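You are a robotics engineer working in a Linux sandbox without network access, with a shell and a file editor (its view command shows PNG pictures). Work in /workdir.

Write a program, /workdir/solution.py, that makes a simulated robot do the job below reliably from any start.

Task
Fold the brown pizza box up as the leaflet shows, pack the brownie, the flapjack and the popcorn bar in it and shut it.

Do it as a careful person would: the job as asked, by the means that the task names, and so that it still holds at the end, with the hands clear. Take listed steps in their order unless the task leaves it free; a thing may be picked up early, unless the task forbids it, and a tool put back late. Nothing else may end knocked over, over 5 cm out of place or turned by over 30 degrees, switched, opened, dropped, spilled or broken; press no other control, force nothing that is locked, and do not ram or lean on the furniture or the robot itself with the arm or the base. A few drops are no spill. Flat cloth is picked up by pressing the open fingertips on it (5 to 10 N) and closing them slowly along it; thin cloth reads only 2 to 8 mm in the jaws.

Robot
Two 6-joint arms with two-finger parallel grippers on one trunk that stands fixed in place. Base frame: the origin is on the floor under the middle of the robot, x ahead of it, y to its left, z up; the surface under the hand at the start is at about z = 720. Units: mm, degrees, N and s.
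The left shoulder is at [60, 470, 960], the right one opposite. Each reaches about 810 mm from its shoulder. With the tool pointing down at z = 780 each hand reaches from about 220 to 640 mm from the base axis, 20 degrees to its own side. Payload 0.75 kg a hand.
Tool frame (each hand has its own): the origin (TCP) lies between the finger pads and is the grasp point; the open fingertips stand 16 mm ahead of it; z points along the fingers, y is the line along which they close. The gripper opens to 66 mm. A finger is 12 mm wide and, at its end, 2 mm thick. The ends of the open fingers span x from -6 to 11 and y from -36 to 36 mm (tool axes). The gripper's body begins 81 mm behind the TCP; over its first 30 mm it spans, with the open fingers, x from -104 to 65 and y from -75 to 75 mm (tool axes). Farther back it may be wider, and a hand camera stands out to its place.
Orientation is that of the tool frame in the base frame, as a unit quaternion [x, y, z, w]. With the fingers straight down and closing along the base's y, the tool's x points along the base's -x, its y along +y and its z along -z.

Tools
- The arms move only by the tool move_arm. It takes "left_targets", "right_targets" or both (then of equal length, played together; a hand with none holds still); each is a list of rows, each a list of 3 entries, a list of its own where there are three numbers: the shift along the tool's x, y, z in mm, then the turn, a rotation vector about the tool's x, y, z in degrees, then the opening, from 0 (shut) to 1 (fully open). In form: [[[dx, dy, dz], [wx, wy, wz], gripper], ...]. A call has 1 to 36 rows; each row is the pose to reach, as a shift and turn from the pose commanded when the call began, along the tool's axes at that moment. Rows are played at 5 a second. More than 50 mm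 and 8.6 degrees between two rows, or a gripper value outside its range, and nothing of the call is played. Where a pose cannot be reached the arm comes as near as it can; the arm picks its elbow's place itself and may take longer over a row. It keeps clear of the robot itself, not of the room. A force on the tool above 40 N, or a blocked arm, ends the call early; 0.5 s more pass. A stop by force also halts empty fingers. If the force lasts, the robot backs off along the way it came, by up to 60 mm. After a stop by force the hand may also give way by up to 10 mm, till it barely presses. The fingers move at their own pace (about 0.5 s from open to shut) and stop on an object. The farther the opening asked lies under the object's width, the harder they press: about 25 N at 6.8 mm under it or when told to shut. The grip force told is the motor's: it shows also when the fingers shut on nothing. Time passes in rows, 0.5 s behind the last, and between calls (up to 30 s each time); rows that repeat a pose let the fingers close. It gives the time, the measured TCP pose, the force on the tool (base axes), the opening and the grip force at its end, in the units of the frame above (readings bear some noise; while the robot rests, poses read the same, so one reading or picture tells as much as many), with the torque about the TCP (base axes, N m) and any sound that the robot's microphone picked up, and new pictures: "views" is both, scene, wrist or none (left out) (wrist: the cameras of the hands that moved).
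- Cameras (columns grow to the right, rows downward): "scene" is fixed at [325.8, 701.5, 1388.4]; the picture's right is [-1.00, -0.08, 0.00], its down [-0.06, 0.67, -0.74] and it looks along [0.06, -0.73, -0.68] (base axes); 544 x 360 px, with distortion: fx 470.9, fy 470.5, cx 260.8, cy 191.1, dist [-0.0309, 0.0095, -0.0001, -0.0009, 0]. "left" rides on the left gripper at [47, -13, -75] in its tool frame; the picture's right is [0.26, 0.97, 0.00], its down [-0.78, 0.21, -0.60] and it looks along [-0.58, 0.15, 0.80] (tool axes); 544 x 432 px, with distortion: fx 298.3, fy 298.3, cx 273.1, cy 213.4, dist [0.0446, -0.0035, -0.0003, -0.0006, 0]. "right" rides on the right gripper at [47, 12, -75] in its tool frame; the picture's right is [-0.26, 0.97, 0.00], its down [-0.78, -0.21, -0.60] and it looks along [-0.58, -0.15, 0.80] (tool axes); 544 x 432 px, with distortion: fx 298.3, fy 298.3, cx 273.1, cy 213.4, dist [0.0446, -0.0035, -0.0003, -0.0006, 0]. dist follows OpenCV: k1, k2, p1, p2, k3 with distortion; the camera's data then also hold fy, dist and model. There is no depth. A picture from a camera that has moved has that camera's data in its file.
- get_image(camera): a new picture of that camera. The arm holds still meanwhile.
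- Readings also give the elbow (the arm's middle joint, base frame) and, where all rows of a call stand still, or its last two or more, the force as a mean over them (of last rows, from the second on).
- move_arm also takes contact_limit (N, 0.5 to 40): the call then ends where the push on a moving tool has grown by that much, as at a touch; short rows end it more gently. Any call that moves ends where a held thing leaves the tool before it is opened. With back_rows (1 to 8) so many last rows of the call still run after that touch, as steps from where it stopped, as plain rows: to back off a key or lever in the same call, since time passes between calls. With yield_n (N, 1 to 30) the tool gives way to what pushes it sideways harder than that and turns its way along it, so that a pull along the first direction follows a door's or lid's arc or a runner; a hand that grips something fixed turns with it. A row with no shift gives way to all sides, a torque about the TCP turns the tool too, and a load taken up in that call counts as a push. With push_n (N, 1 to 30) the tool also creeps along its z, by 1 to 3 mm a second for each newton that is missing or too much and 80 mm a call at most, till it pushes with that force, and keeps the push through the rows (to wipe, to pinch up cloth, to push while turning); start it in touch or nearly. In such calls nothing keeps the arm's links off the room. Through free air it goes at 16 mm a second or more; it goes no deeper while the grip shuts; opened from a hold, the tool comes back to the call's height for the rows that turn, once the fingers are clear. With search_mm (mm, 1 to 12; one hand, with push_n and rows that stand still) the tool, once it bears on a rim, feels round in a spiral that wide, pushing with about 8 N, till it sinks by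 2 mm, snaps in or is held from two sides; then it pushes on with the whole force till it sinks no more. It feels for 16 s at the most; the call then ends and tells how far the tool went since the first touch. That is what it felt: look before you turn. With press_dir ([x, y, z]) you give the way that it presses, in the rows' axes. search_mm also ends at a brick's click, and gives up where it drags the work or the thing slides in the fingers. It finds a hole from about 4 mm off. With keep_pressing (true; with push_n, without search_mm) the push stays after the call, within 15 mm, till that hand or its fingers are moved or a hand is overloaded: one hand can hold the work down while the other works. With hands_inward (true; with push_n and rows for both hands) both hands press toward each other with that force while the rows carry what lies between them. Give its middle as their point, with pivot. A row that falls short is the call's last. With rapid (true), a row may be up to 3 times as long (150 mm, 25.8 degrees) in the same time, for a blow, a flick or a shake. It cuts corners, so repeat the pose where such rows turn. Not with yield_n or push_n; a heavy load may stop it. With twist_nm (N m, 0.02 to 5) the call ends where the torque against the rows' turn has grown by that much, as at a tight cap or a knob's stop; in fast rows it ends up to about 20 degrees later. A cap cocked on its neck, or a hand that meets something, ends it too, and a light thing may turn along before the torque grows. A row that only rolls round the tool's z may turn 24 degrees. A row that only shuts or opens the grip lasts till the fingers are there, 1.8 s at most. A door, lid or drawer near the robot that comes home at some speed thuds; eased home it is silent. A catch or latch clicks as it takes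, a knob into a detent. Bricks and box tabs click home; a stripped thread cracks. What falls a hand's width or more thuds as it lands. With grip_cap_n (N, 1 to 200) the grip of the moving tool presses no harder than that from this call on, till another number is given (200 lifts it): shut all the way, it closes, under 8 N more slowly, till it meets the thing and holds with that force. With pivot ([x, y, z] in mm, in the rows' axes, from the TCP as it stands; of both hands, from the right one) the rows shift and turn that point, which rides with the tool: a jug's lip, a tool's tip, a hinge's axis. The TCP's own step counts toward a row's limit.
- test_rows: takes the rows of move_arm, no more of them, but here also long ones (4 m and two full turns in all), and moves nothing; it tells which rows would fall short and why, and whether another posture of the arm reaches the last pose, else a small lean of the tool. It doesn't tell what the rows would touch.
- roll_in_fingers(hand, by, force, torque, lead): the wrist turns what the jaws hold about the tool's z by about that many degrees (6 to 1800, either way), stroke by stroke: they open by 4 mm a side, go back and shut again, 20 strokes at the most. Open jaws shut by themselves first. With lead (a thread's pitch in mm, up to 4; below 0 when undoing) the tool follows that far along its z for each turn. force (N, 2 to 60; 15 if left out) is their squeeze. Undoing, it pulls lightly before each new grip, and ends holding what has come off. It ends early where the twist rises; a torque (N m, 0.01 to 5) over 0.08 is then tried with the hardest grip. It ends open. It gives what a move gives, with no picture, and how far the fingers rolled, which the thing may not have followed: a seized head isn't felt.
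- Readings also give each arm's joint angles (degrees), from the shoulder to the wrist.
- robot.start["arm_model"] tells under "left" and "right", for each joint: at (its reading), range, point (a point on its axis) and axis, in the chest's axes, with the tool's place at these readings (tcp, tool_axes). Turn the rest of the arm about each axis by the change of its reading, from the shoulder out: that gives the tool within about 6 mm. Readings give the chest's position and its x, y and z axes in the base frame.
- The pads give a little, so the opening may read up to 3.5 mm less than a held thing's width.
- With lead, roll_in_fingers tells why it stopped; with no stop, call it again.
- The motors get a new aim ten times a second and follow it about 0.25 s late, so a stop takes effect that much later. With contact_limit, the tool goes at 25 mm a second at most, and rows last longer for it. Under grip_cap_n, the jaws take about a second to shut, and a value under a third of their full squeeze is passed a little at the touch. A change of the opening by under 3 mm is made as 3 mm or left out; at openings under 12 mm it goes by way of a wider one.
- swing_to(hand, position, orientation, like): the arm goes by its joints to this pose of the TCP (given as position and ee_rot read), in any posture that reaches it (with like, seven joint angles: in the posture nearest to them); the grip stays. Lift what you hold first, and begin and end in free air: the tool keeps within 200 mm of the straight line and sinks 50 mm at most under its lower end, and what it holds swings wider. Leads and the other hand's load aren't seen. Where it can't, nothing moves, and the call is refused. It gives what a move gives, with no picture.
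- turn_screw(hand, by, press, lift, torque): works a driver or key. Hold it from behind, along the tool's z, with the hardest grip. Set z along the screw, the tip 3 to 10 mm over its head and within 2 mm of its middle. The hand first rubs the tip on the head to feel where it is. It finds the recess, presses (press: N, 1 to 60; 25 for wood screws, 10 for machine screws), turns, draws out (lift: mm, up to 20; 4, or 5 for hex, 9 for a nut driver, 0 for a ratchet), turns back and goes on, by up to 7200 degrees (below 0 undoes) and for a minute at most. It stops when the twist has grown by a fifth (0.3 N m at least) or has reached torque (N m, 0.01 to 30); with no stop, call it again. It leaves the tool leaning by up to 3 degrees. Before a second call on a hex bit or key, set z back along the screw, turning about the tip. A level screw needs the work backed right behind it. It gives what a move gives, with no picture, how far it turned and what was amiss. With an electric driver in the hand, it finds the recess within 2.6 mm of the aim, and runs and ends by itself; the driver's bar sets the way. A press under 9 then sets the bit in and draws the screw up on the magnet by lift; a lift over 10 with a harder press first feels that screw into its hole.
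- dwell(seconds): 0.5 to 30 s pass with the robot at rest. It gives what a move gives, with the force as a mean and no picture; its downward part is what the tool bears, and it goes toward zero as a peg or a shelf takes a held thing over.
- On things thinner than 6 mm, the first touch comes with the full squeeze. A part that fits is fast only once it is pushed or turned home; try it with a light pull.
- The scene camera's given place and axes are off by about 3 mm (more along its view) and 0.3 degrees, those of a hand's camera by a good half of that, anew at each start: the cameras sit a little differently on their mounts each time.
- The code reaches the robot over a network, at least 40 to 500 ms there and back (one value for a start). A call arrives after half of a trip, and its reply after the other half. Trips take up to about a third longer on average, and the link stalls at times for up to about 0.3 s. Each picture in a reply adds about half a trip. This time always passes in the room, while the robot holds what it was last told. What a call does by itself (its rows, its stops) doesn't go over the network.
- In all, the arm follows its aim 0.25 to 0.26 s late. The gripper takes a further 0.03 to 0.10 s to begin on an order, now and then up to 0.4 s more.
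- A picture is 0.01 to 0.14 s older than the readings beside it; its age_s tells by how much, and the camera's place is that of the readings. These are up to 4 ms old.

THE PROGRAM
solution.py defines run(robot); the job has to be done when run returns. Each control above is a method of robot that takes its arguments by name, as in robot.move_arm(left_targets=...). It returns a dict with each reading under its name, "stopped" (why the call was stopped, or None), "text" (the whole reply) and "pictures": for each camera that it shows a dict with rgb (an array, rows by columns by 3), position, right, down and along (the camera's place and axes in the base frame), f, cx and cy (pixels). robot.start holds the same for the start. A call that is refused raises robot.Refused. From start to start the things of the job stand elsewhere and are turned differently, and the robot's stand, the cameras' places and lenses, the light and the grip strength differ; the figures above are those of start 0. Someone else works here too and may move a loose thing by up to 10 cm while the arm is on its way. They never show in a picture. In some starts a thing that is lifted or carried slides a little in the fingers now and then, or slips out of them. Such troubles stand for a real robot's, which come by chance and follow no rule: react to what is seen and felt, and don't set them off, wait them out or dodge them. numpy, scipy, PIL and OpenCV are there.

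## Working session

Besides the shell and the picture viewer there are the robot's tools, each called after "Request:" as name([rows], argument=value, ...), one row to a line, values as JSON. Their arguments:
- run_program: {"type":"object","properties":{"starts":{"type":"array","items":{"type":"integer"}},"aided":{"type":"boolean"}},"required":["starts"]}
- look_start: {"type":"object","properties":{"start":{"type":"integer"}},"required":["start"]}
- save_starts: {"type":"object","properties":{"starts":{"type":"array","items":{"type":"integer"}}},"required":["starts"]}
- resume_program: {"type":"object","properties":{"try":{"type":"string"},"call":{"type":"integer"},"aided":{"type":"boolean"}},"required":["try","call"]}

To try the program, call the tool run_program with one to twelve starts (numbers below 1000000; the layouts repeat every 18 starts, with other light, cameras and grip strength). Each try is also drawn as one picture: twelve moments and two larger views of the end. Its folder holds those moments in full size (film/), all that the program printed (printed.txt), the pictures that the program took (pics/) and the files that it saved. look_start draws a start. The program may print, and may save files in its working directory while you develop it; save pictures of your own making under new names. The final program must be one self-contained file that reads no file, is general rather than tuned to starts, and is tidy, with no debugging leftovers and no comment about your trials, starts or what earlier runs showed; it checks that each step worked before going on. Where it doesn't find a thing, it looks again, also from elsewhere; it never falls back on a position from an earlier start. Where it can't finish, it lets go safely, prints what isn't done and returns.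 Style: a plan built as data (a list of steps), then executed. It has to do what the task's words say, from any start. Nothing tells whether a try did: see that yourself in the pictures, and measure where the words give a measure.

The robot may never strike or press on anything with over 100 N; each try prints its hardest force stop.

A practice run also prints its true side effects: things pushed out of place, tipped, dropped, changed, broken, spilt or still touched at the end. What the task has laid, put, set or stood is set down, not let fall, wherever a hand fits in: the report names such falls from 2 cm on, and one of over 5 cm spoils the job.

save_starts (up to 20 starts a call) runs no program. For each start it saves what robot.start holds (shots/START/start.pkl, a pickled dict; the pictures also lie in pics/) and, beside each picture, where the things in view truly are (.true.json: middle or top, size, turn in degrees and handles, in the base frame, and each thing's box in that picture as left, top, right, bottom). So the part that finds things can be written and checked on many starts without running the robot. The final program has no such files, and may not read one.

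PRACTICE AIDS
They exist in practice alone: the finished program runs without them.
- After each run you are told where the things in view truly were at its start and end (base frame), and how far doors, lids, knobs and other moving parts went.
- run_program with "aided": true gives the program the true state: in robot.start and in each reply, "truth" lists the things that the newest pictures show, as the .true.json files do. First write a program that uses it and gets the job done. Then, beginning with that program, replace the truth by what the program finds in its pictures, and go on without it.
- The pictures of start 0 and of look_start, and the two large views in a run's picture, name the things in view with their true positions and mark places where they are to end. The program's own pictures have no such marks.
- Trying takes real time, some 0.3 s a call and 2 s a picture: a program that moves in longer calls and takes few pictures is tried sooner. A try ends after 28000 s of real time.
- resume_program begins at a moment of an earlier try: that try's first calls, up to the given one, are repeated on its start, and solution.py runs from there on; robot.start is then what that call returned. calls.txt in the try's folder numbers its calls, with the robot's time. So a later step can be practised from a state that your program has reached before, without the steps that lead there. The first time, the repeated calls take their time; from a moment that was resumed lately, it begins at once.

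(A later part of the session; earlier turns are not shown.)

View /workdir/tmp/a.png

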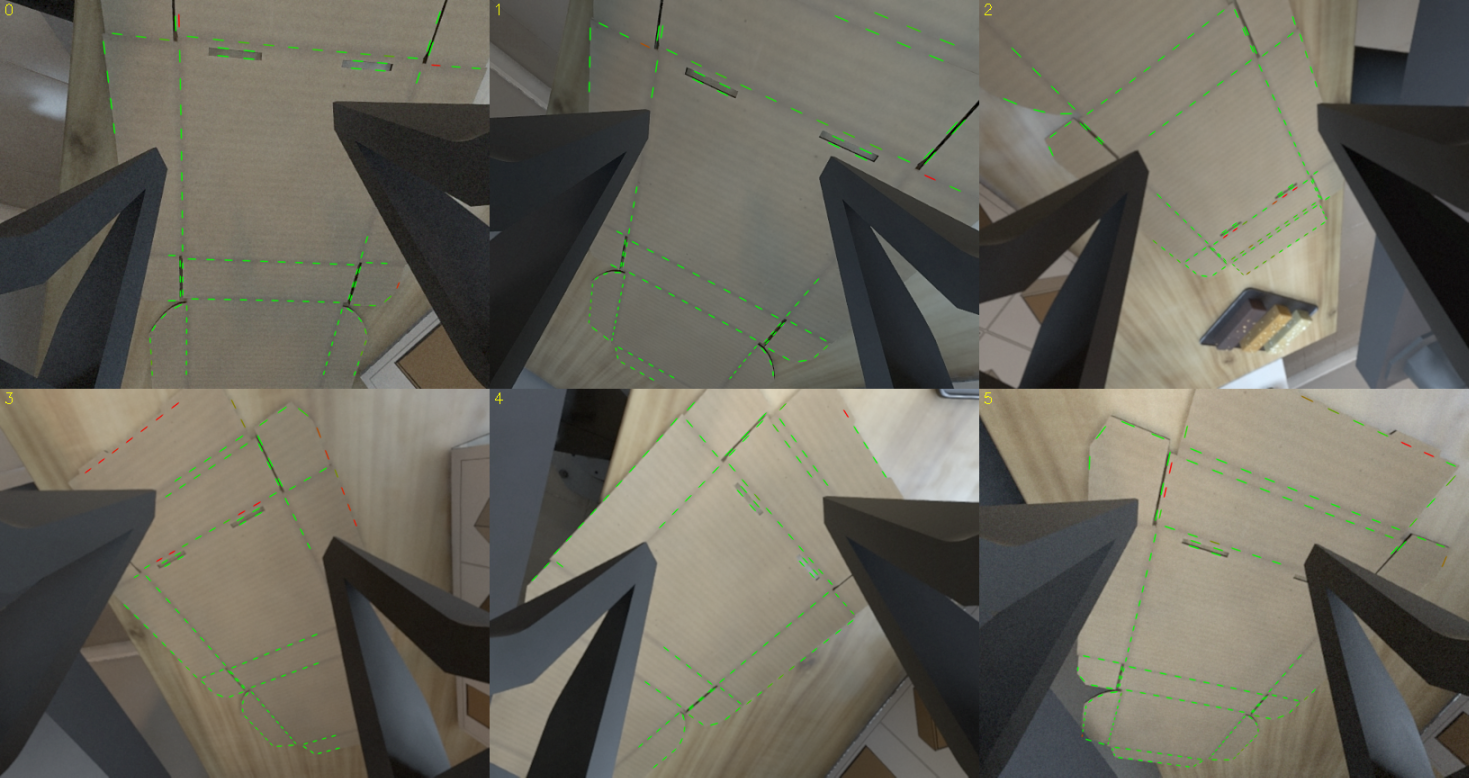

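```bash
cd /workdir && ls -la . src dev tmp && cat src/p1_kin.py src/p2_box.py
```

```text
.:
total 52
drwxr-xr-x  9 agent agent 4096 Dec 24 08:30 .
drwxr-xr-x 22 root  root  4096 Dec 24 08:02 ..
drwxr-xr-x  2 agent agent 4096 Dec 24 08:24 dev
drwxr-xr-x  2 agent agent 4096 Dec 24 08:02 pics
drwxr-xr-x 11 agent agent 4096 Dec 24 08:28 runs
drwxr-xr-x 20 agent agent 4096 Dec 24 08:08 shots
-rw-r--r--  1 agent agent 9132 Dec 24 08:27 solution.py
drwxr-xr-x  2 agent agent 4096 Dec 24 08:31 src
drwxr-xr-x  3 agent agent 4096 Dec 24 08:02 start0
drwxr-xr-x  2 agent agent 4096 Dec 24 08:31 tmp

dev:
total 40
drwxr-xr-x 2 agent agent 4096 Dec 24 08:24 .
drwxr-xr-x 9 agent agent 4096 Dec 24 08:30 ..
-rw-r--r-- 1 agent agent 1249 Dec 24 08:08 e1.py
-rw-r--r-- 1 agent agent 2157 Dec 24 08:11 e2.py
-rw-r--r-- 1 agent agent 1830 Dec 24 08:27 e3.py
-rw-r--r-- 1 agent agent 3947 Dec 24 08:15 flat0.py
-rw-r--r-- 1 agent agent 1710 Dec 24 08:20 kin0.py
-rw-r--r-- 1 agent agent 1362 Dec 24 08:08 lib0.py
-rw-r--r-- 1 agent agent 4230 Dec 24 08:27 lib1.py

src:
total 40
drwxr-xr-x 2 agent agent  4096 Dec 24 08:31 .
drwxr-xr-x 9 agent agent  4096 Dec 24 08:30 ..
-rw-r--r-- 1 agent agent  3574 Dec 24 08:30 p1_kin.py
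-rw-r--r-- 1 agent agent  6647 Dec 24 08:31 p2_box.py
-rw-r--r-- 1 agent agent  6774 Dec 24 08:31 p3_view.py
-rw-r--r-- 1 agent agent 11826 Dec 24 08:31 p4_track.py

tmp:
total 5376
drwxr-xr-x 2 agent agent    4096 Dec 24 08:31 .
drwxr-xr-x 9 agent agent    4096 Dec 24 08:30 ..
-rw-r--r-- 1 agent agent 1432517 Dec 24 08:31 a.png
-rw-r--r-- 1 agent agent 2349128 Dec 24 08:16 avg.npy
-rw-r--r-- 1 agent agent 1614021 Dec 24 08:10 b.png
-rw-r--r-- 1 agent agent    1421 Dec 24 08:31 base.py
-rw-r--r-- 1 agent agent   47578 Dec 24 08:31 cal.pkl
-rw-r--r-- 1 agent agent    1054 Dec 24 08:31 cal.py
-rw-r--r-- 1 agent agent    1332 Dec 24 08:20 dry.py
-rw-r--r-- 1 agent agent    1599 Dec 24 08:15 f.py
-rw-r--r-- 1 agent agent    1402 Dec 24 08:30 fing.py
-rw-r--r-- 1 agent agent     557 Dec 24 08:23 j.py
-rw-r--r-- 1 agent agent     719 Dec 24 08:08 mont.py
-rw-r--r-- 1 agent agent    7359 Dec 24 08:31 o.txt
-rw-r--r-- 1 agent agent     891 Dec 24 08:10 rect.py
-rw-r--r-- 1 agent agent     635 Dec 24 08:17 v.py
"""Folds the pizza box, packs the three bars and shuts the lid.

Lengths are in mm, forces in N; angles are in degrees, joint angles in radians.
"""
import cv2
import numpy as np
from scipy.spatial.transform import Rotation

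TABLE_Z = 720.0
HANDS = ("left", "right")


# ---------------------------------------------------------------- geometry

def vec(*values):
    return np.array(values, float)


def unit(v):
    return v / np.maximum(np.linalg.norm(v, axis=-1, keepdims=True), 1e-9)


def sin(angle):
    return np.sin(np.radians(angle))


def cos(angle):
    return np.cos(np.radians(angle))


def spin(rotvec):
    """Rotation matrix of a rotation vector in radians."""
    return cv2.Rodrigues(np.asarray(rotvec, float))[0]


def turn(axis, angle):
    return spin(np.radians(angle) * np.asarray(axis, float))


def rotvec(matrix):
    return Rotation.from_matrix(matrix).as_rotvec()


X, Y, Z = np.eye(3)


# -------------------------------------------------------------- kinematics

SHOULDER = {"left": vec(60, 470, 960), "right": vec(60, -470, 960)}
UPPER_ARM, FOREARM, HAND_LENGTH = vec(59.55, 0, 300), 300.0, 199.75
JOINT_SIGNS = {"left": vec(-1, 1, 1, -1, 1, -1), "right": np.ones(6)}
JOINT_LOW = np.radians([-170, -98, 24, -170, 8, -171])
JOINT_HIGH = np.radians([170, 68, 168, 170, 122, 171])
FULL_OPEN = 66.0


def chain(hand, q):
    """Tool position and rotation, and a point and an axis for each joint."""
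    waist = spin(Z * q[0])
    fore = waist @ spin(Y * (q[1] + q[2]))
    rolled = fore @ spin(Z * q[3])
    rot = rolled @ spin(Y * q[4]) @ spin(Z * q[5])
    shoulder = SHOULDER[hand]
    elbow = shoulder + waist @ spin(Y * q[1]) @ UPPER_ARM
    wrist = elbow + FOREARM * fore[:, 2]
    points = np.array([shoulder, shoulder, elbow, wrist, wrist, wrist])
    axes = np.array([Z, waist[:, 1], waist[:, 1], fore[:, 2], rolled[:, 1], rot[:, 2]])
    return wrist + HAND_LENGTH * rot[:, 2], rot, points, axes


def forward(hand, q):
    return chain(hand, q)[:2]


def jacobian(hand, q, point=(0, 0, 0)):
    pos, rot, points, axes = chain(hand, q)
    return np.vstack([np.cross(axes, pos + rot @ point - points).T, axes.T])


def inverse(hand, pos, rot):
    """Joint angles with the elbow up; a pose beyond reach gives a stretched arm."""
    wrist = pos - HAND_LENGTH * rot[:, 2] - SHOULDER[hand]
    upper, crank = np.linalg.norm(UPPER_ARM), np.arctan2(UPPER_ARM[0], UPPER_ARM[2])
    bend = np.arccos(np.clip((wrist @ wrist - upper ** 2 - FOREARM ** 2) / (2 * upper * FOREARM), -1, 1))
    waist = np.arctan2(wrist[1], wrist[0])
    lift = (np.arctan2(np.hypot(*wrist[:2]), wrist[2]) - crank
            - np.arctan2(FOREARM * np.sin(bend), upper + FOREARM * np.cos(bend)))
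    m = (spin(Z * waist) @ spin(Y * (lift + bend + crank))).T @ rot
    return vec(waist, lift, bend + crank, np.arctan2(m[1, 2], m[0, 2]),
               np.arccos(np.clip(m[2, 2], -1, 1)), np.arctan2(m[2, 1], -m[2, 0]))


def within_limits(q):
    return bool(np.all(q >= JOINT_LOW) and np.all(q <= JOINT_HIGH))


def read_joints(reply, hand):
    """The joint readings, sharpened with the finer reading of the tool's pose."""
    q = np.radians(np.delete(reply[hand + "_joint angles"], 2)) * JOINT_SIGNS[hand]
    pos, rot = forward(hand, q)
    read_rot = Rotation.from_quat(reply[hand + "_ee_rot"]).as_matrix()
    noise = np.repeat([0.1, 7e-4], 3)
    error = np.r_[reply[hand + "_position"] - pos, rotvec(read_rot @ rot.T)] / noise
    jac = jacobian(hand, q) / noise[:, None]
    return q + np.linalg.solve(jac.T @ jac + np.eye(6) / 6e-4 ** 2, jac.T @ error)


# ----------------------------------------------------------- the box's shape
# Box frame: origin on the table under the middle of the bottom, u across the
# box, v toward the lid, z up. "near" is the side at +u, "far" the one at -u.

CARD = 2.8
SIDE_U, EAR_V, WALL_V, WALL = 86.5, 88.2, 91.6, 49.2
LID_V, FLAP_V, WING_U = 140.9, 313.8, 82.5


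def mirrored(half):
    return half + [(-u, v) for u, v in half[::-1]]


def panel_table():
    """Name, parent and outline of each panel; the outline's last side is its hinge."""
    rows = [
        ("bottom", None, mirrored([(SIDE_U, -WALL_V), (SIDE_U, WALL_V)])),
        ("front", "bottom", mirrored([(SIDE_U, -WALL_V), (SIDE_U, -140.6)])),
        ("top", "front", mirrored([(83.0, -140.6), (83.0, -147.5)])),
        ("inner", "top", mirrored([(82.5, -147.5), (82.5, -192.7)])),
        ("back", "bottom", mirrored([(SIDE_U, WALL_V), (SIDE_U, LID_V)])),
        ("lid", "back", mirrored([(WING_U, LID_V), (WING_U, FLAP_V)])),
        ("flap", "lid", mirrored([(76.0, FLAP_V), (66.0, 352.5)])),
    ]
    for side, sign in (("near", 1), ("far", -1)):
        for name, parent, outline in (
                (" side", "bottom", [(SIDE_U, -EAR_V), (135.7, -EAR_V), (135.7, EAR_V), (SIDE_U, EAR_V)]),
                (" front ear", side + " side", [(88.8, -EAR_V), (88.8, -147), (123, -147), (134, -127), (134, -EAR_V)]),
                (" back ear", side + " side", [(88.8, EAR_V), (88.8, 143.6), (123, 143.6), (134, 124), (134, EAR_V)]),
                (" wing", "lid", [(WING_U, 145), (100, 157), (112, 172), (121, 191), (121, 296), (WING_U, 310)])):
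            rows.append((side + name, parent, [(sign * u, v) for u, v in outline]))
    return rows


class Panel:
    def __init__(self, name, parent, outline):
        self.name, self.parent = name, parent
        self.corners = np.array([(u, v, CARD / 2) for u, v in outline])
        outward = unit(np.cross(np.roll(self.corners, -1, 0) - self.corners, Z))
        self.outward = outward * np.sign(outward[0] @ (self.corners[0] - self.corners.mean(0)))
        self.axis = np.cross(Z, self.outward[-1])


PANELS = [Panel(*row) for row in panel_table()]
INDEX = {panel.name: i for i, panel in enumerate(PANELS)}
PARENT = np.array([INDEX.get(panel.parent, 0) for panel in PANELS])
CARRIES = np.linalg.matrix_power(np.eye(len(PANELS)) + np.eye(len(PANELS))[PARENT].T, 3) > 0
SLOTS = [((sign * 30, v), (sign * 66, v), out) for sign in (1, -1) for v, out in ((-87.0, Y), (-82.2, -Y))]


class Box:
    """The box's place (x, y, yaw) followed by the angle of each hinge."""
    SIZE = 2 + len(PANELS)

    def __init__(self, state):
        self.state = np.array(state, float)
        self.yaw = self.state[2]
        self.origin, self.axes = vec(*self.state[:2], TABLE_Z), turn(Z, self.yaw)
        rots, shifts = [self.axes], [self.origin]
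        for panel, parent, angle in zip(PANELS[1:], PARENT[1:], self.state[3:]):
            rots.append(rots[parent] @ turn(panel.axis, angle))
            shifts.append(shifts[parent] + (rots[parent] - rots[-1]) @ panel.corners[0])
        self.rots, self.shifts = np.array(rots), np.array(shifts)

    def __getitem__(self, name):
        return self.state[2 + INDEX[name]]

    def folded(self, angles):
        state = self.state.copy()
        for name, angle in angles.items():
            state[2 + INDEX[name]] = angle
        return Box(state)

    def to_base(self, point):
        return self.origin + np.asarray(point, float) @ self.axes.T

    def to_box(self, point):
        return (point - self.origin) @ self.axes

    def on_panel(self, name, u, v, above=0.0):
        """Where the blank's point (u, v) now lies, in the box frame."""
        i = INDEX[name]
        return self.to_box(self.rots[i] @ vec(u, v, CARD / 2 + above) + self.shifts[i])

    def corners(self, name):
        i = INDEX[name]
        return PANELS[i].corners @ self.rots[i].T + self.shifts[i]

    def hides(self, eye, points):
        """Which of the points lie behind a panel, seen from the eye."""
        hidden = np.zeros(len(points), bool)
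        distance = np.linalg.norm(points - eye, axis=1)
        for panel, rot, shift in zip(PANELS, self.rots, self.shifts):
            start, ends = (eye - shift) @ rot, (points - shift) @ rot
            share = (CARD / 2 - start[2]) / (ends[:, 2] - start[2] + 1e-9)
            hits = start + share[:, None] * (ends - start)
            inside = (((hits[:, None] - panel.corners) * panel.outward).sum(2) < 1.0).all(1)
            hidden |= inside & (share > 0) & ((1 - share) * distance > 0) & (abs(ends[:, 2] - CARD / 2) > CARD)
        return hidden


class Strokes:
    """The box's cut edges and creases, divided into short straight strokes."""
    LENGTH, SAMPLES = 17.0, 9

    def __init__(self):
        sides = [(0, vec(*a, CARD / 2), vec(*b, CARD / 2), out, False) for a, b, out in SLOTS]
        for i, panel in enumerate(PANELS):
            children = [child for child in PANELS if child.parent == panel.name]
            for k, (a, b, out) in enumerate(zip(panel.corners, np.roll(panel.corners, -1, 0), panel.outward)):
                if not any(child.outward[-1] @ out < -0.999 for child in children):
                    sides.append((i, a, b, out, k == len(panel.corners) - 1))
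        rows = []
        for i, a, b, out, crease in sides:
            count = round(np.linalg.norm(b - a) / self.LENGTH)
            for k in range(count):
                shares = (k + np.linspace(0.08, 0.92, self.SAMPLES)) / count
                rows.append((i, a + shares[:, None] * (b - a), out, crease))
        self.panel, self.points, self.outward, self.crease = map(np.array, zip(*rows))

    def seen_from(self, box, eye):
        """Both rims of each stroke in its panel's frame, and which strokes show as dark lines."""
        sight = np.einsum("nij,ni->nj", box.rots[self.panel], eye - box.shifts[self.panel]) - self.points.mean(1)
        face = np.sign(sight[:, 2])
        cut_shows = ((sight * self.outward).sum(1) > 0) & ~self.crease
        bend = np.r_[0, box.state[3:]][self.panel]
        inset = np.where(self.crease & (face > 0), np.tan(np.radians(np.clip(bend, 0, 120)) / 2), 0)
        upper = self.points + (CARD / 2 * (face[:, None] * Z - inset[:, None] * self.outward))[:, None]
        lower = upper - (CARD * face * cut_shows)[:, None, None] * Z
        return np.stack([upper, lower], 1), self.crease & (abs(bend) < 25)

    def place(self, box, rims, chosen):
        panel = self.panel[chosen]
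        return np.einsum("nij,nabj->nabi", box.rots[panel], rims[chosen]) + box.shifts[panel][:, None, None]


STROKES = Strokes()
```

```bash
cd /workdir && cat src/p3_view.py src/p4_track.py
```

```text
# ----------------------------------------------------------------- pictures

TIP = vec(3.5, 0, 16)


def block(xs, ys, zs):
    return np.array([(x, y, z) for x in xs for y in ys for z in zs], float)


def finger_shape(sign, opening):
    sections = (((-1.5, 9), (0, 2), 16), ((-24, 21), (5, 27), -38), ((-30, 21), (5, 27), -72))
    return np.vstack([block(xs, [sign * (opening / 2 + y) for y in ys], [z]) for xs, ys, z in sections])


def hand_shapes(opening):
    """Convex pieces of a hand in its tool frame, the two fingers first."""
    return [finger_shape(1, opening), finger_shape(-1, opening), block((-40, 24), (-76, 76), (-72, -100)),
            block((-50, 22), (-26, 26), (-100, -215)), block((-112, -45), (-24, 24), (-92, -145)),
            block((20, 66), (-24, 24), (-68, -98))]


class View:
    """One picture with its camera's place, and how strongly lines show in it."""

    def __init__(self, name, reply):
        picture = reply["pictures"][name]
        self.name, self.rgb = name, np.asarray(picture["rgb"], np.uint8)
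        self.lens = np.array([[picture["f"], 0, picture["cx"]],
                              [0, picture.get("fy", picture["f"]), picture["cy"]], [0, 0, 1]])
        self.distortion = np.array(picture.get("dist", np.zeros(5)), float)
        self.eye = np.array(picture["position"], float)
        self.axes = spin(rotvec(np.column_stack([picture[key] for key in ("right", "down", "along")])))
        self.joints = {hand: read_joints(reply, hand) for hand in HANDS}
        self.opening = {hand: reply[hand + "_grip_width"] for hand in HANDS}
        pos, rot = forward(name, self.joints[name]) if name in HANDS else (np.zeros(3), np.eye(3))
        self.mount = (self.eye - pos) @ rot, rot.T @ self.axes
        self.clear = np.ones(self.rgb.shape[:2], np.uint8)
        self.filter()

    def filter(self):
        red, green, blue = np.log(self.rgb.astype(np.float32) + 8).transpose(2, 0, 1)
        light = (red + green + blue) / 3
        slopes = []
        for channel, blur, least in ((light, 1.1, 2e-3), (green - blue, 1.6, 7e-4), (red - green, 1.6, 5e-4)):
            down, across = np.gradient(cv2.GaussianBlur(channel, (0, 0), blur))
            noise = max(1.5 * min(np.median(abs(across)), np.median(abs(down))), least)
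            slopes.append((across / noise, down / noise))
        self.slopes = [np.dstack(part).astype(np.float32) for part in zip(*slopes)]
        self.bends = []
        for blur in (1.6, 3.2):
            down, across = np.gradient(cv2.GaussianBlur(light, (0, 0), blur))
            bend = np.dstack([np.gradient(across, axis=1), np.gradient(across, axis=0), np.gradient(down, axis=0)])
            self.bends.append((bend * blur ** 2 / 0.003).astype(np.float32))

    def project(self, points):
        local = (points - self.eye) @ self.axes
        x, y = np.moveaxis(local[..., :2] / np.maximum(local[..., 2:], 1.0), -1, 0)
        k1, k2, p1, p2 = self.distortion[:4]
        r = np.minimum(x * x + y * y, 2.5)
        gain = 1 + k1 * r + k2 * r * r + np.clip(2 * (p1 * y + p2 * x), -0.01, 0.01)
        return np.stack([x * gain + p2 * r, y * gain + p1 * r], -1) * self.lens.diagonal()[:2] + self.lens[:2, 2]

    def cover(self, shapes):
        """Marks the pixels as unusable that these convex shapes may hide."""
        self.clear[:] = 1
        for shape in shapes:
            depth = (shape - self.eye) @ self.axes[:, 2] - 8
            ahead = depth > 0
            cuts = [a + (b - a) * da / (da - db) for a, da in zip(shape[ahead], depth[ahead])
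                    for b, db in zip(shape[~ahead], depth[~ahead])]
            if ahead.any():
                pixels = np.clip(self.project(np.array([*shape[ahead], *cuts])), -2e4, 2e4)
                cv2.fillConvexPoly(self.clear, cv2.convexHull(pixels.astype(np.int32)), 0)
        self.clear = cv2.erode(self.clear, np.ones((11, 11), np.uint8), borderValue=0)

    @staticmethod
    def sample(image, pixels):
        flat = pixels.reshape(-1, 2).astype(np.float32)
        grid = np.resize(flat, (len(flat) // 512 + 1, 512, 2))
        values = cv2.remap(image, grid, None, cv2.INTER_LINEAR).reshape(-1, *image.shape[2:])
        return values[:len(flat)].reshape(pixels.shape[:-1] + image.shape[2:])

    def strength(self, pixels, dark):
        """How far strokes (..., rim, sample, 2) stand out of the noise; nan where they are covered."""
        along = pixels[..., 0, -1, :] - pixels[..., 0, 0, :]
        ny, nx = np.moveaxis(unit(along) * (1, -1), -1, 0)
        across, down = (self.sample(slope, pixels).mean(-2) for slope in self.slopes)
        step = np.linalg.norm(across * nx[..., None, None] + down * ny[..., None, None], axis=-1)
        fine, coarse = (self.sample(bend, pixels[..., 0, :, :]).mean(-2) for bend in self.bends)
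        share = np.clip(np.linalg.norm(along, axis=-1) / 12 - 0.7, 0, 1)[..., None]
        valley = ((fine + share * (coarse - fine)) * np.stack([nx * nx, 2 * nx * ny, ny * ny], -1)).sum(-1)
        usable = self.sample(self.clear, pixels[..., 0, ::4, :]).all(-1)
        return np.where(usable, np.where(dark, np.maximum(valley, 0), np.sqrt(step).mean(-1) ** 2), np.nan)

    def offsets(self, pixels, dark, reach):
        """For each stroke its normal, the way along that to the line in the picture, and a weight."""
        normal = stroke_normals(pixels)
        ways = np.linspace(-1, 1, 41) * np.maximum(2.5 * reach, 4)[:, None]
        shifted = pixels[:, None] + (ways[..., None] * normal[:, None])[:, :, None, None]
        level = self.strength(shifted, dark[:, None])
        before, here, after = level[:, :-2], level[:, 1:-1], level[:, 2:]
        merit = np.where((here >= before) & (here > after), conviction(here) * here ** 0.25, 0)
        best = (merit * np.exp(-0.5 * (ways[:, 1:-1] / np.maximum(1.3 * reach, 2)[:, None]) ** 2)).argmax(1)
        rows = np.arange(len(best))
        a, b, c = before[rows, best], here[rows, best], after[rows, best]
        way = ways[rows, best + 1] + (ways[:, 1] - ways[:, 0]) * 0.5 * (a - c) / (a - 2 * b + c - 1e-9)
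        found = merit[rows, best] > 0
        return normal, np.where(found, way, 0), np.where(found, conviction(b), 0)

    def peaks(self, pixels, dark):
        """From 0 to 1: how surely a line lies right on each stroke."""
        ways = vec(-5, -3.5, 3.5, 5, -1, 0, 1)[:, None] * stroke_normals(pixels)[:, None]
        level = np.nan_to_num(self.strength(pixels[:, None] + ways[:, :, None, None], dark[:, None]))
        return conviction(np.maximum(level[:, 4:].max(1) - 0.5 * level[:, :4].mean(1), 0))


def stroke_normals(pixels):
    return unit(pixels[:, 0, -1] - pixels[:, 0, 0])[:, ::-1] * (-1, 1)


def conviction(strength):
    return strength ** 3 / (strength ** 3 + 2.5 ** 3)


# ------------------------------------------- tracking the box and the arms

def fingertip_strokes(opening):
    """The outline of both fingertips as the hand's own camera sees it."""
    upper, lower = vec(8.0, opening / 2 + 0.2, 16.9), vec(-1.6, opening / 2 + 0.2, 16.3)
    lines = [(upper, lower - upper)]
    for k in range(3):
        for start, way in ((lower, vec(-0.37, 0.105, -1) * 9), (upper + 2.6 * Y, vec(0.2, 0.44, -1) * 9)):
            lines.append((start + k * way, way))
    points = np.array([start + np.linspace(0.15, 0.85, 9)[:, None] * way for start, way in lines])
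    return np.stack([np.vstack([points, points * (1, -1, 1)])] * 2, 1)


def pixel_rates(view, points, normals):
    """Pixels along each normal for each mm that its point moves."""
    return np.stack([((view.project(points + d) - view.project(points)) * normals).sum(1) for d in np.eye(3)], 1)


def measure_mount(view):
    """The hand camera's place in the tool frame, corrected by where the fingertips show."""
    given, view.axes = view.mount
    points, shift = fingertip_strokes(view.opening[view.name]), np.zeros(3)
    slopes, view.slopes = view.slopes, [slope / 6 for slope in view.slopes]
    for reach in (9, 7, 5, 3, 2, 1.5):
        view.eye = given + shift
        normals, ways, weights = view.offsets(view.project(points), np.zeros(len(points), bool),
                                              np.full(len(points), reach))
        rates, step = -pixel_rates(view, points.mean((1, 2)), normals), np.zeros(3)
        for _ in range(4):
            trust = weights / (1 + ((ways - rates @ step) / (0.5 * reach)) ** 2)
            step = np.linalg.solve((rates.T * trust) @ rates + np.eye(3) / 9, rates.T @ (trust * ways) - shift / 9)
        shift += step
    view.slopes = slopes
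    return given + shift, view.axes


def arm_shapes(hand, q, opening):
    """Convex pieces of a whole arm in the base frame, the two fingers first."""
    pos, rot, points, axes = chain(hand, q)
    shapes = [pos + shape @ rot.T for shape in hand_shapes(opening)]
    for a, b in ((points[1], points[2]), (points[2], points[3])):
        along = unit(b - a)
        frame = np.array([along, axes[1], np.cross(along, axes[1])])
        shapes.append(a + block((-35, np.linalg.norm(b - a) + 20), (-45, 45), (-35, 35)) @ frame)
    return shapes


def reading_error_terms(hand, q):
    """How each joint's true angle differs from its reading: by an offset, and by sag under the arm's weight."""
    pos, rot, points, axes = chain(hand, q)
    weights = ((1.0, (points[1] + points[2]) / 2, 2), (0.9, (points[2] + points[3]) / 2, 3),
               (0.8, pos + rot @ vec(-15, 0, -115), 6))
    load = np.zeros(6)
    for mass, centre, joints in weights:
        load[:joints] -= 0.00981 * mass * np.cross(axes[:joints], centre - points[:joints])[:, 2]
    return np.radians(np.hstack([np.eye(6), np.diag(load)[:, 1:5]]))


class Tracker:
    """Estimates the box's state together with the errors of the arms' and cameras' readings."""
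    BOX = slice(0, Box.SIZE)
    PART = {"left": slice(Box.SIZE, Box.SIZE + 10), "right": slice(Box.SIZE + 10, Box.SIZE + 20),
            "scene": slice(Box.SIZE + 20, Box.SIZE + 26)}
    ARM_DOUBT = [0.8, 0.8, 1.5, 2.5, 2.5, 3.5, 0.1, 0.2, 0.7, 0.7]
    SCENE_DOUBT = [3, 3, 4, 0.3, 0.3, 0.3]
    PLAY = vec(1.0, 1.0, 1.0, 0.3, 0.3, 0.3)

    def __init__(self, mounts):
        self.mounts = mounts
        doubt = np.r_[np.full(Box.SIZE, 0.1), self.ARM_DOUBT, self.ARM_DOUBT, self.SCENE_DOUBT]
        self.state, self.spread = np.zeros(len(doubt)), np.diag(doubt ** 2)
        self.play = {hand: np.zeros(6) for hand in HANDS}
        self.screens = []

    @property
    def box(self):
        return Box(self.state[self.BOX])

    def expect(self, box, doubt):
        """Takes the box to be about in this state; a doubt of zero keeps what is known."""
        self.state[self.BOX] = box.state
        for i in np.flatnonzero(doubt):
            self.spread[i, i] += doubt[i] ** 2

    def true_joints(self, hand, q, state=None):
        return q + reading_error_terms(hand, q) @ (self.state if state is None else state)[self.PART[hand]]

    def aim(self, view, state=None, play=None):
        """Puts the view's camera in its true place; gives a point and its twist per unit of each error."""
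        state = self.state if state is None else state
        per_degree = np.diag([1, 1, 1, *[np.radians(1)] * 3])
        if view.name in HANDS:
            play = self.play[view.name] if play is None else play
            q = self.true_joints(view.name, view.joints[view.name], state)
            pos, rot = forward(view.name, q)
            pos, rot = pos + play[:3], spin(np.radians(play[3:])) @ rot
            view.eye, view.axes = pos + rot @ self.mounts[view.name][0], rot @ self.mounts[view.name][1]
            return pos, np.hstack([jacobian(view.name, q) @ reading_error_terms(view.name, q), per_degree])
        error = state[self.PART["scene"]]
        view.eye, view.axes = view.mount[0] + error[:3], spin(np.radians(error[3:])) @ view.mount[1]
        return view.eye, np.hstack([per_degree, np.zeros((6, 6))])

    def prepare(self, view):
        self.aim(view, play=np.zeros(6))
        shapes = list(self.screens)
        for hand in HANDS:
            pieces = arm_shapes(hand, self.true_joints(hand, view.joints[hand]), view.opening[hand])
            shapes += pieces[:2] if hand == view.name else pieces
        view.cover(shapes)
        return view

    @staticmethod
    def strokes_in(view, box, panels=None):
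        """The strokes that the view shows: their numbers, middles and pixels, and which are dark lines."""
        rims, dark = STROKES.seen_from(box, view.eye)
        chosen = np.arange(len(dark)) if panels is None else np.flatnonzero(panels[STROKES.panel])
        points = STROKES.place(box, rims, chosen)
        pixels, middles = view.project(points), points[:, 0].mean(1)
        shown = view.sample(view.clear, pixels[:, 0, ::4]).all(1) & ((middles - view.eye) @ view.axes[:, 2] > 30)
        shown &= np.linalg.norm(pixels[:, 0, -1] - pixels[:, 0, 0], axis=1) > 2.5
        shown[shown] = ~box.hides(view.eye, middles[shown])
        return chosen[shown], middles[shown], pixels[shown], dark[chosen[shown]]

    @staticmethod
    def box_rates(box, chosen, middles, rates):
        """Pixels that each stroke moves for each unit of the box's state."""
        columns = [rates[:, 0], rates[:, 1], np.cross(middles - box.origin, rates)[:, 2] * np.radians(1)]
        for i, panel in enumerate(PANELS[1:], 1):
            moment = np.cross(middles - box.corners(panel.name)[0], rates) @ box.rots[i] @ panel.axis
            columns.append(moment * np.radians(1) * CARRIES[i, STROKES.panel[chosen]])
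        return np.stack(columns, 1)

    def refine(self, views, rounds=9):
        """Draws the model onto the pictures' lines, searching ever nearer as the doubt shrinks."""
        known = len(self.state)
        prior = np.r_[self.state, np.zeros(6 * len(views))]
        window = np.diag(np.r_[np.zeros(known), np.tile(self.PLAY ** 2, len(views))])
        window[:known, :known] = self.spread
        firmness, state = np.linalg.inv(window), prior.copy()
        for _ in range(rounds):
            box, parts = Box(state[self.BOX]), []
            for k, view in enumerate(views):
                own = np.arange(known + 6 * k, known + 6 * k + 6)
                centre, twists = self.aim(view, state, state[own])
                chosen, middles, pixels, dark = self.strokes_in(view, box)
                if len(chosen) == 0:
                    continue
                rates = pixel_rates(view, middles, stroke_normals(pixels))
                jac = np.zeros((len(chosen), len(state)))
                jac[:, self.BOX] = self.box_rates(box, chosen, middles, rates)
                jac[:, np.r_[self.PART[view.name], own]] = -np.hstack([rates, np.cross(middles - centre, rates)]) @ twists
                noise = np.hypot(0.7, 0.5 * np.linalg.norm(rates, axis=1))
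                reach = np.minimum(np.sqrt(((jac @ window) * jac).sum(1) + noise ** 2), 14)
                parts.append((jac, noise, reach, *view.offsets(pixels, dark, reach)[1:]))
            if not parts:
                return
            jac, noise, reach, ways, weights = map(np.concatenate, zip(*parts))
            step = np.zeros(len(state))
            for narrow in (1.5, 1.0, 0.7, 0.5, 0.4):
                width = np.maximum(narrow * reach, 1.7 * noise)
                trust = 0.4 * weights / noise ** 2 / (1 + ((ways - jac @ step) / width) ** 2) ** 2
                spread = np.linalg.inv(firmness + (jac.T * (trust * 1.7 * noise / width)) @ jac)
                step = spread @ (jac.T @ (trust * 1.7 * noise / width * ways) + firmness @ (prior - state))
            state += step
            window = 0.4 * window + 0.6 * spread
        self.state, self.spread = state[:known], spread[:known, :known]
        for view, play in zip(views, state[known:].reshape(-1, 6)):
            self.play[view.name] = play
            self.aim(view)

    def support(self, views, box, panels=None):
        """The conviction of each of the box's strokes that the views should show."""
        found = [np.zeros(0)]
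        for view in views:
            chosen, _, pixels, dark = self.strokes_in(view, box, panels)
            if len(chosen):
                found.append(view.peaks(pixels, dark))
        return np.concatenate(found)


def blank_candidates(view, count=3):
    """Likely places (x, y, yaw) of the flat blank, from its creases and edges in a plan of the table."""
    scale, half = 2.5, 200
    centre = view.eye + view.axes[:, 2] * (TABLE_Z + CARD - view.eye[2]) / view.axes[2, 2]
    grid = np.dstack([*np.meshgrid(*[np.arange(-half, half) * scale] * 2), np.zeros((2 * half, 2 * half))])
    light = cv2.GaussianBlur(np.log(view.rgb.astype(np.float32).mean(2) + 8), (0, 0), 1.0)
    light[view.clear == 0] = np.nan
    corner = vec(-145, -205)
    patterns = np.zeros((2, 2, 230, 116), np.float32)
    for points, outward, crease in zip(STROKES.points, STROKES.outward, STROKES.crease):
        slit = abs(abs(points[0, 0]) - SIDE_U) < 3
        if abs(outward).max() > 0.99:
            ends = np.round((points[[0, -1], :2] - corner) / scale).astype(int)
            cv2.line(patterns[int(abs(outward[1]) > 0.5), int(crease or slit)], *ends.tolist(), 1)
    found = []
    for yaw in range(0, 180, 3):
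        plan = view.sample(np.pad(light, ((0, 1), (0, 1))), view.project(centre + grid @ turn(Z, yaw).T))
        plan[plan < 1] = np.nan
        scores = [0, 0]
        for axis in (0, 1):
            smooth = cv2.GaussianBlur(plan, (0, 0), sigmaX=(0.8, 2.5)[axis], sigmaY=(2.5, 0.8)[axis])
            slope = np.gradient(smooth, axis=1 - axis)
            lines = (0.5 * np.minimum(abs(slope) / 0.015, 1), np.clip(np.gradient(slope, axis=1 - axis) / 0.01, 0, 1))
            for line, pattern in zip(lines, patterns[axis]):
                line = np.nan_to_num(line - np.nanmean(line)).astype(np.float32)
                pattern = cv2.GaussianBlur(pattern, (0, 0), 1.2) - cv2.GaussianBlur(pattern, (0, 0), 5)
                for flip in (0, 1):
                    scores[flip] += cv2.matchTemplate(np.rot90(line, 2 * flip).copy(), pattern, cv2.TM_CCORR)
        for flip, score in enumerate(scores):
            _, best, _, at = cv2.minMaxLoc(score)
            place = centre + turn(Z, yaw + 180 * flip)[:, :2] @ ((np.array(at) - half + flip) * scale - corner)
            found.append((best, vec(*place[:2], yaw + 180 * flip)))
    picked = []
    for _, place in sorted(found, key=lambda item: -item[0]):
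        if all(np.linalg.norm((place - other) * (1, 1, 3)) > 25 for other in picked):
            picked.append(place)
    return picked[:count]
```

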